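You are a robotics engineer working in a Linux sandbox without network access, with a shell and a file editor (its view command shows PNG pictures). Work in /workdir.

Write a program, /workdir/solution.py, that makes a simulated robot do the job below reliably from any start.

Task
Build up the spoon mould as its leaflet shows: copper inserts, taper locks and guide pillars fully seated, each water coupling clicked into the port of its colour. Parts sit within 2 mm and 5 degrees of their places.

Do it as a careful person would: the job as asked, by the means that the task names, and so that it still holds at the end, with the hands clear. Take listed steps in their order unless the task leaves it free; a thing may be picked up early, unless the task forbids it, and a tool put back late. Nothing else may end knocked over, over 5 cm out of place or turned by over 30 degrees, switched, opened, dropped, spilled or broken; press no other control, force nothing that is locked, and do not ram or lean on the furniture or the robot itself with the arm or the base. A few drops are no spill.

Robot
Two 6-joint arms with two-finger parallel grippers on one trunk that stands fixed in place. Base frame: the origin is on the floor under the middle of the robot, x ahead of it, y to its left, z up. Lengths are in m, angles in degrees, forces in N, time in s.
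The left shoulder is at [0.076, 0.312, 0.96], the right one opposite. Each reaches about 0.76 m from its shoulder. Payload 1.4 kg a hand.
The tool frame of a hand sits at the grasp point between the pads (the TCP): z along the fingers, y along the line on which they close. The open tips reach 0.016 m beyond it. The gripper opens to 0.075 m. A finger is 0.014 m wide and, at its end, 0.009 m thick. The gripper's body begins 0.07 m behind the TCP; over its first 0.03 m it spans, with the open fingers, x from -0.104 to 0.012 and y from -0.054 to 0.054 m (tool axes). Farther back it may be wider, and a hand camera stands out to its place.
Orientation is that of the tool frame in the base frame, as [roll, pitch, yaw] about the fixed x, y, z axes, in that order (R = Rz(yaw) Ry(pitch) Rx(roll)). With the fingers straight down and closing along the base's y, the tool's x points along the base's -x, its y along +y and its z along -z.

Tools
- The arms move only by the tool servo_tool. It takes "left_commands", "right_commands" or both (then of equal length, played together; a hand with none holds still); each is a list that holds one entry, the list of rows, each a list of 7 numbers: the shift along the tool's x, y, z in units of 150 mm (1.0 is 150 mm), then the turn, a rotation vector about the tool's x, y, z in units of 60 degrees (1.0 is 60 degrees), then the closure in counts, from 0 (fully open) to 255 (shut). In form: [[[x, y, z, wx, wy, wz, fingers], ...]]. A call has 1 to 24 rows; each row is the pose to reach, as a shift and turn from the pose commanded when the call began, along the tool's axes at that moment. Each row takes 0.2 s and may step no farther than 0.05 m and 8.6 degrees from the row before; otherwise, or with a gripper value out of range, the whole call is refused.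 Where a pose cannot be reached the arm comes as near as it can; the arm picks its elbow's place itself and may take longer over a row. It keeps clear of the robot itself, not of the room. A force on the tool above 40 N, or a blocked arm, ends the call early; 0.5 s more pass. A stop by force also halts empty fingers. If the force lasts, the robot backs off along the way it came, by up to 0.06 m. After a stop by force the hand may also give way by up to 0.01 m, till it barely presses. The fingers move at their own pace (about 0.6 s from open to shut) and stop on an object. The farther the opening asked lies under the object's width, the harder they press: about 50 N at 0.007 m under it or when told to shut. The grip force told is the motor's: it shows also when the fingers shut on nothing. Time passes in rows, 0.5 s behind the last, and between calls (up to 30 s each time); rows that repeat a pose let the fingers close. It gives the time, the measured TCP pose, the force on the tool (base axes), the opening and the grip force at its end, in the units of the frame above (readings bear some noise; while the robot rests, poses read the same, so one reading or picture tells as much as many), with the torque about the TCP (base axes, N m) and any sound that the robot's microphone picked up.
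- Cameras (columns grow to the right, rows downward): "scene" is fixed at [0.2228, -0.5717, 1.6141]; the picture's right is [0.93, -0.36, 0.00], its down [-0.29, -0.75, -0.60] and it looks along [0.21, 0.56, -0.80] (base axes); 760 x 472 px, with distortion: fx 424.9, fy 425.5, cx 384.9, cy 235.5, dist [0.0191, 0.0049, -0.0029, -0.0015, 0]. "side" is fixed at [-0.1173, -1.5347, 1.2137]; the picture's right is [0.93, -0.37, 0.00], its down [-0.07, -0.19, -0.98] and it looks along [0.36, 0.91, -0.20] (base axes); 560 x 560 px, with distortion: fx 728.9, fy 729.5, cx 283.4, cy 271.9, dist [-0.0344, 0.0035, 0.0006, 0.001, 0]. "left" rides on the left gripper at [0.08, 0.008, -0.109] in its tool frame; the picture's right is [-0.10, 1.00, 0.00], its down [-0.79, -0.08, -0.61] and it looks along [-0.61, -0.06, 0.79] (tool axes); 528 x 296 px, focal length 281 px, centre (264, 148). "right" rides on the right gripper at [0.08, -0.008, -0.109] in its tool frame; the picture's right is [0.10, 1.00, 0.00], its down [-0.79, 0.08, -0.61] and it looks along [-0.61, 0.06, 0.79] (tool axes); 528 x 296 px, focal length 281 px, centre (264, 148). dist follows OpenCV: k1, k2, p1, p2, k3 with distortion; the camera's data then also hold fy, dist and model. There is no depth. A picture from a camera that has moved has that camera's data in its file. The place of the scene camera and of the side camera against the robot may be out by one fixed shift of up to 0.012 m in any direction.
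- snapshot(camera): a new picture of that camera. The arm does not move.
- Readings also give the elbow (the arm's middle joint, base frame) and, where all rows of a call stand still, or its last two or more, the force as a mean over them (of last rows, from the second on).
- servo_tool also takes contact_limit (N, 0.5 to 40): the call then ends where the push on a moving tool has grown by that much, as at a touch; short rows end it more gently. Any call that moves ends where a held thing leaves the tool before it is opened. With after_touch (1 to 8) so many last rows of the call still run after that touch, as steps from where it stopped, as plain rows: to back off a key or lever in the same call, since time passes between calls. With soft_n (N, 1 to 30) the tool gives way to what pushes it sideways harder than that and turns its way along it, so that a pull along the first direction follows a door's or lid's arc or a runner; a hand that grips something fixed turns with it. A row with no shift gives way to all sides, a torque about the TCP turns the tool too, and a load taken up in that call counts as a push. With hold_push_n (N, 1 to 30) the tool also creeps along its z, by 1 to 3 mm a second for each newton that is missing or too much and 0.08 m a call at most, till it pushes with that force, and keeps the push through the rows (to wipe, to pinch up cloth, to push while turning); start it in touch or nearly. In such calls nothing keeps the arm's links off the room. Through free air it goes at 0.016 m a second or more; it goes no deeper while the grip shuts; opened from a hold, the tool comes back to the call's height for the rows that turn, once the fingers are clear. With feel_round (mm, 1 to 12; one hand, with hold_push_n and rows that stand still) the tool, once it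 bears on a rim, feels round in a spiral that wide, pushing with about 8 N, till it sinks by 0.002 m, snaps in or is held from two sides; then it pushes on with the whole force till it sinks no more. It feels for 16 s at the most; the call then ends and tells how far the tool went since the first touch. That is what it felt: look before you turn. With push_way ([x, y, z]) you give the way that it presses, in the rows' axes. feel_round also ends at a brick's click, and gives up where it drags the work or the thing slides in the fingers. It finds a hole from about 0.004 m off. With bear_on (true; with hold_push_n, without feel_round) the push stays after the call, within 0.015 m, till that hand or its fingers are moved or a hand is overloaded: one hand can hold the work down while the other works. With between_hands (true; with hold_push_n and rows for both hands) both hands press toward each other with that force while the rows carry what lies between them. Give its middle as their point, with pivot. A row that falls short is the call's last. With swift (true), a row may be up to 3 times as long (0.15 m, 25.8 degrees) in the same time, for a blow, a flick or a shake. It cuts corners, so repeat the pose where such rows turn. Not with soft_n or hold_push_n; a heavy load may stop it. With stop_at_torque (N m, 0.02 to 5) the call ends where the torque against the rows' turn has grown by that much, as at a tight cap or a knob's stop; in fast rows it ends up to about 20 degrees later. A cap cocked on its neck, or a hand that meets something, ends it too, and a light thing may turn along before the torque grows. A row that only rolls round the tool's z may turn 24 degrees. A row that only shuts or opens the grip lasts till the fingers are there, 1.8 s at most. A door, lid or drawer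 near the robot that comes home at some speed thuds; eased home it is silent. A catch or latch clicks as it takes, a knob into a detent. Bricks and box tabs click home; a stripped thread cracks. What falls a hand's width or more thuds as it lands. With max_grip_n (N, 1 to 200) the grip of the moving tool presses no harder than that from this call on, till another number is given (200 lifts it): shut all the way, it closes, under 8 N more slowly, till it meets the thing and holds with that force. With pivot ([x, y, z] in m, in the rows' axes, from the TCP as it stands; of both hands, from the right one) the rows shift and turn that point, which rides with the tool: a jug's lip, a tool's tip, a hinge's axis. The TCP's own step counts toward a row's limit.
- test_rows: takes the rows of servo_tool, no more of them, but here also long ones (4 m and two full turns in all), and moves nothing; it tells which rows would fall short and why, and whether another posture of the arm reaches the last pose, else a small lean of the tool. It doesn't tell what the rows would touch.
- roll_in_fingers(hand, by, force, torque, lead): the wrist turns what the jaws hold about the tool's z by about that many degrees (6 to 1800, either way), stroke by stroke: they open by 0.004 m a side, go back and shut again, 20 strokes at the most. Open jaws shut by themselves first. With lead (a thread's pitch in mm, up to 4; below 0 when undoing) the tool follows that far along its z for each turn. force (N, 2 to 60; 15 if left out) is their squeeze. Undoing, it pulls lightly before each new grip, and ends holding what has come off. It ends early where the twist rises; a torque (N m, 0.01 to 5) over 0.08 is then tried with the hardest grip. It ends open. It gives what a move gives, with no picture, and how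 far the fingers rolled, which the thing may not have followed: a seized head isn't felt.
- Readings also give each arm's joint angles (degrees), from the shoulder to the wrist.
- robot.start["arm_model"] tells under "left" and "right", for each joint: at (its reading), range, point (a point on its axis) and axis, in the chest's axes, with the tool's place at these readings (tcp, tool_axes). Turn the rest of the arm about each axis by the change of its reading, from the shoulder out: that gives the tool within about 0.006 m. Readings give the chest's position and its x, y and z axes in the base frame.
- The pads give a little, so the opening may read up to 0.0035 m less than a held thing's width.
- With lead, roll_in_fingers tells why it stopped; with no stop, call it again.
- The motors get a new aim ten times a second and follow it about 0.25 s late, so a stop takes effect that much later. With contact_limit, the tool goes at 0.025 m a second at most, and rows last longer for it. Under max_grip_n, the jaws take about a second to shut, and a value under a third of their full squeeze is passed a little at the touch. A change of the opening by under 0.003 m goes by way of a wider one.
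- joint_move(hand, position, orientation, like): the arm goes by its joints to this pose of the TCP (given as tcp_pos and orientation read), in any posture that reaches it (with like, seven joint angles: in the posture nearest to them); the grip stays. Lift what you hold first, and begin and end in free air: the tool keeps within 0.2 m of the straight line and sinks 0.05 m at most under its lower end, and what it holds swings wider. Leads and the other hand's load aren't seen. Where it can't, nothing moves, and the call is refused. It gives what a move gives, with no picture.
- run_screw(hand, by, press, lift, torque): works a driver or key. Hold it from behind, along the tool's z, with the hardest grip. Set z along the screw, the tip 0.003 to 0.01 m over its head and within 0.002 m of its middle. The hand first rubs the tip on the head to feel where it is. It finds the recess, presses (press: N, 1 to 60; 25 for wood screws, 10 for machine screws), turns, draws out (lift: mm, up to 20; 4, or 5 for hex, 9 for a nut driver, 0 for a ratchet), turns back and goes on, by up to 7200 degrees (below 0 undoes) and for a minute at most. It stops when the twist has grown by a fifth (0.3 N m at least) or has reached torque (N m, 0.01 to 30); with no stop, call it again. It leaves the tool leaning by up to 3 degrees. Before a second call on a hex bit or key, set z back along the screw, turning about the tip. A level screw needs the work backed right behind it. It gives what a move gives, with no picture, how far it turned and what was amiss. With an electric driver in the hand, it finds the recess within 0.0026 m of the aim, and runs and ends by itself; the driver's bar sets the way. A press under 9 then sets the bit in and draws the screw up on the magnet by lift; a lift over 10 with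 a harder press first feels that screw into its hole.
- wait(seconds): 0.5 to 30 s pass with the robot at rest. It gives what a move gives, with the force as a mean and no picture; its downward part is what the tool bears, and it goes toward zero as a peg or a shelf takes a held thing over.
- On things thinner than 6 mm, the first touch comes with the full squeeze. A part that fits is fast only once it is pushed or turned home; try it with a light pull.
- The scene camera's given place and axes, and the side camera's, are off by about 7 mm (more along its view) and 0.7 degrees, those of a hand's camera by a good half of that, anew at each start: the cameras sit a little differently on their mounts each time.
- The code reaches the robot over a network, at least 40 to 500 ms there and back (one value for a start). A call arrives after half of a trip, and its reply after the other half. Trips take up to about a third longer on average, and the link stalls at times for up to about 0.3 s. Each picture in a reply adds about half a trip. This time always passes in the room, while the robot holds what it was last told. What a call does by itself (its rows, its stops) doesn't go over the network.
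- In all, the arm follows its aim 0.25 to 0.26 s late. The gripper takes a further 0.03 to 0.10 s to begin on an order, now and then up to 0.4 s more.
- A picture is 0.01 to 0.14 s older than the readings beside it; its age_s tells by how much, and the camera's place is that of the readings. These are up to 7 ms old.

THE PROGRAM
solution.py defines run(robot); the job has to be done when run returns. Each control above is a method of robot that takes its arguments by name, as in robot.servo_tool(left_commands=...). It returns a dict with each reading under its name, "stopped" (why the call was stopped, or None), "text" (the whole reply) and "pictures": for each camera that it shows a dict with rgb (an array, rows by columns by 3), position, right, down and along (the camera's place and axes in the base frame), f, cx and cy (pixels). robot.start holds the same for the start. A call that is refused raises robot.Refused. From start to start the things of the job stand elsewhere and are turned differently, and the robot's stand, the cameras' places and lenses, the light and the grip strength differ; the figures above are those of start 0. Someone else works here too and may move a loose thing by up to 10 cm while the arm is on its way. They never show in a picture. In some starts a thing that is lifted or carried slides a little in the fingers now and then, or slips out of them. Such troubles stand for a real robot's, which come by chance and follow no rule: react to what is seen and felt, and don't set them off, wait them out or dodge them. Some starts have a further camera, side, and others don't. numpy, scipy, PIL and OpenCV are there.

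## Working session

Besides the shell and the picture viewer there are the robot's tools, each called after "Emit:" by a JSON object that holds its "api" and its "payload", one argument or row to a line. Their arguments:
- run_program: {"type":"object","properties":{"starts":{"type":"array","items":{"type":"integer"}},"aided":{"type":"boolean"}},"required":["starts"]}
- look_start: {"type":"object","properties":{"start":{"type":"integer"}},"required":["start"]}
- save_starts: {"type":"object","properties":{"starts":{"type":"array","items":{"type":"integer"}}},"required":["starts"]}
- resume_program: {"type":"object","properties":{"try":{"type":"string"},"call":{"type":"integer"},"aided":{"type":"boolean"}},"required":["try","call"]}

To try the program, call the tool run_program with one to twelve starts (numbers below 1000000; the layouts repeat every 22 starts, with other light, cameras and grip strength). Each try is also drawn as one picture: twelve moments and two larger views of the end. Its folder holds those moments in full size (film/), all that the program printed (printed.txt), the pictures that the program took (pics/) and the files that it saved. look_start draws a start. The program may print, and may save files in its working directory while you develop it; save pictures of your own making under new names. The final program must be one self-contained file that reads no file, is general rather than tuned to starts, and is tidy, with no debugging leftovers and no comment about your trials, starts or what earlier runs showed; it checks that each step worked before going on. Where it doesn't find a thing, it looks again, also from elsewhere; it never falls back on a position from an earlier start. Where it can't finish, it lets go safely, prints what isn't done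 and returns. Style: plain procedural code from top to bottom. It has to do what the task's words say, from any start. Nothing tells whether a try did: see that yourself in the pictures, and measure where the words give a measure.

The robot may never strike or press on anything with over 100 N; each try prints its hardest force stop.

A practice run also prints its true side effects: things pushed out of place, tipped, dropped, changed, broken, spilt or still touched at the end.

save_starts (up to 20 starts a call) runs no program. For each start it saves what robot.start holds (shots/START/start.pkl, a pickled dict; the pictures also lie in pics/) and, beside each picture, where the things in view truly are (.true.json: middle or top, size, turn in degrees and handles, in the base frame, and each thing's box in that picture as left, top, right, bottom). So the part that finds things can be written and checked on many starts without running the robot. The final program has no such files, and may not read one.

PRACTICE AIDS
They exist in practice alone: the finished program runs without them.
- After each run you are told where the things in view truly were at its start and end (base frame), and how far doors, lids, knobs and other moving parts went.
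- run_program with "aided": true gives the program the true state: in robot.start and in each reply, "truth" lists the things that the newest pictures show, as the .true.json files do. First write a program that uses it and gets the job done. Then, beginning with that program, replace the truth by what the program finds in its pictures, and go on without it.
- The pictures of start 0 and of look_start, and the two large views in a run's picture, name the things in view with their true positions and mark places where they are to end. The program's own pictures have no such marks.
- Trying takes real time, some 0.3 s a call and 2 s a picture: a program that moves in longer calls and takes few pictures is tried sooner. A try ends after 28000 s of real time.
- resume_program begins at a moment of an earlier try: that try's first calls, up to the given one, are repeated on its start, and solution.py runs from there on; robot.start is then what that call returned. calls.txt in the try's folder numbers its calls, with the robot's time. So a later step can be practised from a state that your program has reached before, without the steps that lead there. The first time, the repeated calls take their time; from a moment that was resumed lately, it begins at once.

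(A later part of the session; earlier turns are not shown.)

Emit:
{"api": "run_program", "payload": {
  "starts": [139,143,145,136,147,148,150]
}}

```text
start 139: the program ran to its end; ended at 797 s after 351 calls; force stops 0; side effects: none; picture: runs/026_start139/film.png
truly, at the start (base frame, m): cavity insert middle [0.416, 0.199, 0.752], turned -167.0 degrees; cavity insert middle [0.364, 0.003, 0.752], turned -116.0 degrees; cavity insert middle [0.349, 0.107, 0.752], turned 70.0 degrees; cavity insert middle [0.355, -0.125, 0.752], turned -54.0 degrees; guide pillar middle [0.628, -0.005, 0.778], turned -119.0 degrees; guide pillar middle [0.365, -0.211, 0.778], turned -111.0 degrees; guide pillar middle [0.389, -0.038, 0.75], turned -95.0 degrees; thick guide pillar middle [0.742, -0.27, 0.778], turned -59.0 degrees; taper lock middle [0.37, 0.261, 0.757], turned -142.0 degrees; taper lock middle [0.552, 0.288, 0.757], turned 35.0 degrees; blue water coupling middle [0.548, 0.197, 0.755], turned 143.0 degrees; red water coupling middle [0.631, 0.195, 0.763], turned 0.0 degrees; blue hose plug middle [0.346, -0.438, 0.747], turned 180.0 degrees; yellow hose plug middle [0.386, -0.438, 0.747], turned 180.0 degrees; blue hose plug middle [0.426, -0.438, 0.747], turned 180.0 degrees; yellow hose plug middle [0.466, -0.438, 0.747], turned 180.0 degrees
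truly, at the end (base frame, m): cavity insert middle [0.556, 0.047, 0.779], turned 90.0 degrees; cavity insert middle [0.556, -0.047, 0.779], turned -90.0 degrees; cavity insert middle [0.494, 0.047, 0.779], turned 90.0 degrees; cavity insert middle [0.494, -0.047, 0.779], turned -90.0 degrees; guide pillar middle [0.591, -0.102, 0.792], turned -164.0 degrees; guide pillar middle [0.591, 0.102, 0.792], turned -96.0 degrees; guide pillar middle [0.459, 0.102, 0.792], turned 100.0 degrees; thick guide pillar middle [0.459, -0.102, 0.792], turned -103.0 degrees; taper lock middle [0.597, 0.0, 0.786], turned 143.0 degrees; taper lock middle [0.453, 0.0, 0.786], turned -25.0 degrees; blue water coupling middle [0.501, 0.148, 0.783], turned -59.0 degrees; red water coupling middle [0.549, 0.148, 0.783], turned -61.0 degrees; blue hose plug middle [0.346, -0.438, 0.747], turned 180.0 degrees; yellow hose plug middle [0.386, -0.438, 0.747], turned 180.0 degrees; blue hose plug middle [0.426, -0.438, 0.747], turned 180.0 degrees; yellow hose plug middle [0.466, -0.438, 0.747], turned 180.0 degrees
The mould is built up.
END [t=797 real=1148 cpu=220 m=483 v=75]

start 143: the program ran to its end; ended at 1377 s after 496 calls; force stops 0; side effects: none; picture: runs/026_start143/film.png
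truly, at the start (base frame, m): cavity insert middle [0.337, 0.157, 0.752], turned -165.0 degrees; cavity insert middle [0.363, 0.009, 0.752], turned -167.0 degrees; cavity insert middle [0.377, -0.299, 0.752], turned 37.0 degrees; cavity insert middle [0.345, -0.098, 0.752], turned -70.0 degrees; guide pillar middle [0.4, -0.116, 0.778], turned -94.0 degrees; guide pillar middle [0.604, -0.192, 0.778], turned -156.0 degrees; guide pillar middle [0.693, -0.244, 0.778], turned -180.0 degrees; thick guide pillar middle [0.514, -0.157, 0.778], turned 24.0 degrees; taper lock middle [0.684, 0.268, 0.757], turned -88.0 degrees; taper lock middle [0.454, 0.278, 0.757], turned -6.0 degrees; blue water coupling middle [0.556, 0.185, 0.75], turned -68.0 degrees; red water coupling middle [0.406, 0.238, 0.763], turned 60.0 degrees; blue hose plug middle [0.346, -0.438, 0.747], turned 180.0 degrees; yellow hose plug middle [0.386, -0.438, 0.747], turned 180.0 degrees; blue hose plug middle [0.426, -0.438, 0.747], turned 180.0 degrees; yellow hose plug middle [0.466, -0.438, 0.747], turned 180.0 degrees
truly, at the end (base frame, m): cavity insert middle [0.494, 0.047, 0.779], turned 90.0 degrees; cavity insert middle [0.556, 0.047, 0.779], turned 90.0 degrees; cavity insert middle [0.556, -0.047, 0.779], turned -90.0 degrees; cavity insert middle [0.494, -0.047, 0.779], turned -89.0 degrees; guide pillar middle [0.591, 0.102, 0.792], turned -67.0 degrees; guide pillar middle [0.591, -0.102, 0.792], turned -171.0 degrees; guide pillar middle [0.459, 0.102, 0.792], turned -115.0 degrees; thick guide pillar middle [0.459, -0.102, 0.792], turned -5.0 degrees; taper lock middle [0.453, 0.0, 0.786], turned -89.0 degrees; taper lock middle [0.597, 0.0, 0.786], turned -6.0 degrees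; blue water coupling middle [0.501, 0.149, 0.783], turned -50.0 degrees; red water coupling middle [0.549, 0.148, 0.784], turned 59.0 degrees; blue hose plug middle [0.346, -0.438, 0.747], turned 180.0 degrees; yellow hose plug middle [0.386, -0.438, 0.747], turned 180.0 degrees; blue hose plug middle [0.426, -0.438, 0.747], turned 180.0 degrees; yellow hose plug middle [0.466, -0.438, 0.747], turned 180.0 degrees
Trying again: the fingers did not get to the part
Trying again: the fingers did not close on the part
Trying again: the fingers did not get to the part
Trying again: the left arm was stopped: stopped in row 11 (left hand): the held thing left the tool; the commanded pose is now the measured one
The mould is built up.
END [t=1377 real=1768 cpu=398 m=483 v=113]

start 145: the program ran to its end; ended at 789 s after 399 calls; force stops 0; side effects: none; picture: runs/026_start145/film.png
truly, at the start (base frame, m): cavity insert middle [0.362, 0.093, 0.752], turned -7.0 degrees; cavity insert middle [0.368, 0.237, 0.752], turned 136.0 degrees; cavity insert middle [0.396, -0.127, 0.752], turned 151.0 degrees; cavity insert middle [0.354, -0.237, 0.752], turned -139.0 degrees; guide pillar middle [0.648, -0.061, 0.778], turned -48.0 degrees; guide pillar middle [0.545, -0.236, 0.778], turned 63.0 degrees; guide pillar middle [0.324, -0.163, 0.778], turned -108.0 degrees; thick guide pillar middle [0.451, -0.275, 0.778], turned -72.0 degrees; taper lock middle [0.641, 0.037, 0.757], turned 145.0 degrees; taper lock middle [0.455, 0.255, 0.757], turned -72.0 degrees; blue water coupling middle [0.65, 0.218, 0.75], turned -73.0 degrees; red water coupling middle [0.378, 0.327, 0.763], turned 156.0 degrees; blue hose plug middle [0.346, -0.388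, 0.747], turned 180.0 degrees; yellow hose plug middle [0.386, -0.388, 0.747], turned 180.0 degrees; blue hose plug middle [0.426, -0.388, 0.747], turned 180.0 degrees; yellow hose plug middle [0.466, -0.388, 0.747], turned 180.0 degrees
truly, at the end (base frame, m): cavity insert middle [0.494, 0.097, 0.779], turned 90.0 degrees; cavity insert middle [0.556, 0.097, 0.779], turned 90.0 degrees; cavity insert middle [0.494, 0.003, 0.779], turned -90.0 degrees; cavity insert middle [0.556, 0.003, 0.779], turned -90.0 degrees; guide pillar middle [0.459, 0.152, 0.792], turned -106.0 degrees; guide pillar middle [0.591, -0.052, 0.792], turned 156.0 degrees; guide pillar middle [0.591, 0.152, 0.792], turned -5.0 degrees; thick guide pillar middle [0.459, -0.052, 0.792], turned -147.0 degrees; taper lock middle [0.453, 0.05, 0.786], turned 139.0 degrees; taper lock middle [0.597, 0.05, 0.786], turned -132.0 degrees; blue water coupling middle [0.501, 0.199, 0.783], turned -145.0 degrees; red water coupling middle [0.549, 0.198, 0.783], turned -55.0 degrees; blue hose plug middle [0.346, -0.388, 0.747], turned 180.0 degrees; yellow hose plug middle [0.386, -0.388, 0.747], turned 180.0 degrees; blue hose plug middle [0.426, -0.388, 0.747], turned 180.0 degrees; yellow hose plug middle [0.466, -0.388, 0.747], turned 180.0 degrees
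The mould is built up.
END [t=789 real=1089 cpu=166 m=476 v=88]

start 136: the program ran to its end; ended at 1131 s after 475 calls; force stops 0; side effects: none; picture: runs/026_start136/film.png
truly, at the start (base frame, m): cavity insert middle [0.403, 0.105, 0.752], turned -15.0 degrees; cavity insert middle [0.501, 0.299, 0.752], turned -92.0 degrees; cavity insert middle [0.428, -0.025, 0.752], turned -14.0 degrees; cavity insert middle [0.528, -0.265, 0.752], turned 102.0 degrees; guide pillar middle [0.398, -0.224, 0.778], turned 177.0 degrees; guide pillar middle [0.473, 0.111, 0.778], turned 67.0 degrees; guide pillar middle [0.602, -0.111, 0.778], turned -74.0 degrees; thick guide pillar middle [0.394, -0.103, 0.778], turned 51.0 degrees; taper lock middle [0.4, 0.177, 0.757], turned -97.0 degrees; taper lock middle [0.58, 0.331, 0.757], turned -127.0 degrees; blue water coupling middle [0.416, 0.241, 0.763], turned 103.0 degrees; red water coupling middle [0.679, 0.157, 0.763], turned -163.0 degrees; blue hose plug middle [0.396, -0.388, 0.747], turned 180.0 degrees; yellow hose plug middle [0.436, -0.388, 0.747], turned 180.0 degrees; blue hose plug middle [0.476, -0.388, 0.747], turned 180.0 degrees; yellow hose plug middle [0.516, -0.388, 0.747], turned 180.0 degrees
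truly, at the end (base frame, m): cavity insert middle [0.544, 0.097, 0.779], turned 90.0 degrees; cavity insert middle [0.606, 0.003, 0.779], turned -90.0 degrees; cavity insert middle [0.606, 0.097, 0.779], turned 90.0 degrees; cavity insert middle [0.544, 0.003, 0.779], turned -90.0 degrees; guide pillar middle [0.641, 0.152, 0.792], turned -139.0 degrees; guide pillar middle [0.509, 0.152, 0.792], turned -23.0 degrees; guide pillar middle [0.641, -0.052, 0.792], turned -29.0 degrees; thick guide pillar middle [0.509, -0.052, 0.792], turned 21.0 degrees; taper lock middle [0.647, 0.05, 0.786], turned -70.0 degrees; taper lock middle [0.503, 0.05, 0.786], turned 159.0 degrees; blue water coupling middle [0.551, 0.198, 0.784], turned -122.0 degrees; red water coupling middle [0.679, 0.157, 0.763], turned -163.0 degrees; blue hose plug middle [0.396, -0.388, 0.747], turned 180.0 degrees; yellow hose plug middle [0.436, -0.388, 0.747], turned 180.0 degrees; blue hose plug middle [0.476, -0.388, 0.747], turned 180.0 degrees; yellow hose plug middle [0.516, -0.388, 0.747], turned 180.0 degrees
Not done: red
END [t=1131 real=1469 cpu=299 m=479 v=141]

start 147: the program ran to its end; ended at 677 s after 335 calls; force stops 0; side effects: none; picture: runs/026_start147/film.png
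truly, at the start (base frame, m): cavity insert middle [0.379, 0.028, 0.752], turned -152.0 degrees; cavity insert middle [0.489, 0.118, 0.752], turned -23.0 degrees; cavity insert middle [0.282, -0.105, 0.752], turned -31.0 degrees; cavity insert middle [0.322, -0.032, 0.752], turned 134.0 degrees; guide pillar middle [0.491, -0.282, 0.778], turned 53.0 degrees; guide pillar middle [0.424, -0.352, 0.778], turned 77.0 degrees; guide pillar middle [0.452, -0.002, 0.778], turned -70.0 degrees; thick guide pillar middle [0.403, -0.484, 0.778], turned -2.0 degrees; taper lock middle [0.57, 0.031, 0.757], turned 78.0 degrees; taper lock middle [0.74, -0.073, 0.757], turned -119.0 degrees; blue water coupling middle [0.647, -0.078, 0.763], turned 101.0 degrees; red water coupling middle [0.535, 0.073, 0.763], turned 57.0 degrees; mould leaflet middle [0.622, -0.336, 0.873], turned -135.0 degrees
truly, at the end (base frame, m): cavity insert middle [0.43, -0.214, 0.779], turned -135.0 degrees; cavity insert middle [0.387, -0.171, 0.779], turned -135.0 degrees; cavity insert middle [0.453, -0.104, 0.779], turned 45.0 degrees; cavity insert middle [0.497, -0.148, 0.779], turned 45.0 degrees; guide pillar middle [0.416, -0.278, 0.792], turned -81.0 degrees; guide pillar middle [0.561, -0.133, 0.792], turned -148.0 degrees; guide pillar middle [0.467, -0.04, 0.792], turned -146.0 degrees; thick guide pillar middle [0.323, -0.185, 0.792], turned 132.0 degrees; taper lock middle [0.493, -0.21, 0.786], turned 104.0 degrees; taper lock middle [0.74, -0.073, 0.757], turned -119.0 degrees; blue water coupling middle [0.53, -0.038, 0.783], turned 75.0 degrees; red water coupling middle [0.564, -0.071, 0.783], turned 87.0 degrees; blue hose plug middle [0.062, -0.399, 0.747], turned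 135.0 degrees; mould leaflet middle [0.622, -0.336, 0.873], turned -135.0 degrees
Not done: lock
END [t=677 real=917 cpu=146 m=483 v=73]

start 148: the program ran to its end; ended at 1682 s after 740 calls; force stops 0; side effects: none; picture: runs/026_start148/film.png
truly, at the start (base frame, m): cavity insert middle [0.383, 0.242, 0.752], turned -90.0 degrees; cavity insert middle [0.332, 0.368, 0.752], turned 77.0 degrees; cavity insert middle [0.369, -0.115, 0.752], turned 81.0 degrees; cavity insert middle [0.375, -0.21, 0.752], turned 87.0 degrees; guide pillar middle [0.485, -0.23, 0.778], turned 169.0 degrees; guide pillar middle [0.663, -0.236, 0.778], turned 148.0 degrees; guide pillar middle [0.567, -0.189, 0.778], turned -91.0 degrees; thick guide pillar middle [0.575, -0.057, 0.778], turned 38.0 degrees; taper lock middle [0.431, 0.341, 0.757], turned -6.0 degrees; taper lock middle [0.347, 0.02, 0.757], turned 165.0 degrees; blue water coupling middle [0.506, 0.279, 0.763], turned 134.0 degrees; red water coupling middle [0.629, 0.186, 0.763], turned -84.0 degrees; blue hose plug middle [0.346, -0.338, 0.747], turned 180.0 degrees; yellow hose plug middle [0.386, -0.338, 0.747], turned 180.0 degrees; blue hose plug middle [0.426, -0.338, 0.747], turned 180.0 degrees; yellow hose plug middle [0.466, -0.338, 0.747], turned 180.0 degrees
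truly, at the end (base frame, m): cavity insert middle [0.556, 0.053, 0.779], turned -90.0 degrees; cavity insert middle [0.556, 0.147, 0.779], turned 90.0 degrees; cavity insert middle [0.494, 0.147, 0.779], turned 90.0 degrees; cavity insert middle [0.494, 0.053, 0.779], turned -90.0 degrees; guide pillar middle [0.591, 0.202, 0.792], turned 139.0 degrees; guide pillar middle [0.663, -0.236, 0.778], turned 148.0 degrees; guide pillar middle [0.562, -0.13, 0.776], turned 166.0 degrees; thick guide pillar middle [0.519, -0.071, 0.752], turned -80.0 degrees; taper lock middle [0.597, 0.1, 0.786], turned -50.0 degrees; taper lock middle [0.453, 0.1, 0.786], turned -136.0 degrees; blue water coupling middle [0.501, 0.248, 0.783], turned 135.0 degrees; red water coupling middle [0.629, 0.186, 0.763], turned -84.0 degrees; mould leaflet middle [0.769, 0.022, 0.873], turned -89.0 degrees; yellow hose plug middle [0.466, -0.338, 0.747], turned 180.0 degrees; blue hose plug middle [0.426, -0.338, 0.747], turned 180.0 degrees; yellow hose plug middle [0.386, -0.338, 0.747], turned 180.0 degrees
Trying again: the left arm was stopped: stopped in row 9 (left hand): the held thing left the tool; the commanded pose is now the measured one
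Trying again: a pose is out of the right arm's reach
dev limit
END [t=1682 real=2292 cpu=534 m=477 v=223]

start 150: the program ran to its end; ended at 2203 s after 1139 calls; force stops 10, the hardest at 40 N; side effects: mould pillar1 on the floor; picture: runs/026_start150/film.png
truly, at the start (base frame, m): cavity insert middle [0.484, 0.281, 0.752], turned -8.0 degrees; cavity insert middle [0.42, -0.006, 0.752], turned -53.0 degrees; cavity insert middle [0.409, -0.155, 0.752], turned -154.0 degrees; cavity insert middle [0.42, -0.085, 0.752], turned 6.0 degrees; guide pillar middle [0.526, -0.296, 0.778], turned -5.0 degrees; guide pillar middle [0.622, -0.138, 0.778], turned 171.0 degrees; guide pillar middle [0.691, 0.007, 0.778], turned -87.0 degrees; thick guide pillar middle [0.489, -0.216, 0.778], turned -76.0 degrees; taper lock middle [0.79, 0.302, 0.757], turned -151.0 degrees; taper lock middle [0.497, 0.344, 0.757], turned 39.0 degrees; blue water coupling middle [0.408, 0.285, 0.763], turned -110.0 degrees; red water coupling middle [0.476, 0.181, 0.763], turned 33.0 degrees; blue hose plug middle [0.396, -0.388, 0.747], turned 180.0 degrees; yellow hose plug middle [0.436, -0.388, 0.747], turned 180.0 degrees; blue hose plug middle [0.476, -0.388, 0.747], turned 180.0 degrees; yellow hose plug middle [0.516, -0.388, 0.747], turned 180.0 degrees
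truly, at the end (base frame, m): cavity insert middle [0.544, 0.003, 0.779], turned -90.0 degrees; cavity insert middle [0.544, 0.097, 0.779], turned 90.0 degrees; cavity insert middle [0.606, 0.003, 0.779], turned -90.0 degrees; cavity insert middle [0.606, 0.097, 0.779], turned 90.0 degrees; guide pillar middle [0.641, -0.052, 0.792], turned -36.0 degrees; guide pillar middle [-0.328, -0.97, 0.01], turned 126.0 degrees; guide pillar middle [0.641, 0.152, 0.792], turned -117.0 degrees; thick guide pillar middle [0.509, -0.052, 0.792], turned -56.0 degrees; taper lock middle [0.86, 0.301, 0.754], turned -60.0 degrees; taper lock middle [0.647, 0.05, 0.786], turned -6.0 degrees; blue water coupling middle [0.55, 0.198, 0.784], turned -114.0 degrees; red water coupling middle [0.598, 0.199, 0.784], turned 122.0 degrees; blue hose plug middle [0.396, -0.388, 0.747], turned 180.0 degrees; yellow hose plug middle [0.436, -0.388, 0.747], turned 180.0 degrees; blue hose plug middle [0.476, -0.388, 0.747], turned 180.0 degrees; yellow hose plug middle [0.516, -0.388, 0.747], turned 180.0 degrees
Trying again: the fingers did not get to the part
Trying again: the left arm was stopped: stopped in row 19 (left hand): the force on the tool passed its limit at 40 N (the readings are from after the
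Trying again: the fingers did not get to the part
Trying again: the left arm was stopped: stopped in row 10 (left hand): the force on the tool passed its limit at 40 N (the readings are from after the
dev limit
END [t=2202 real=3126 cpu=403 m=479 v=170]
```

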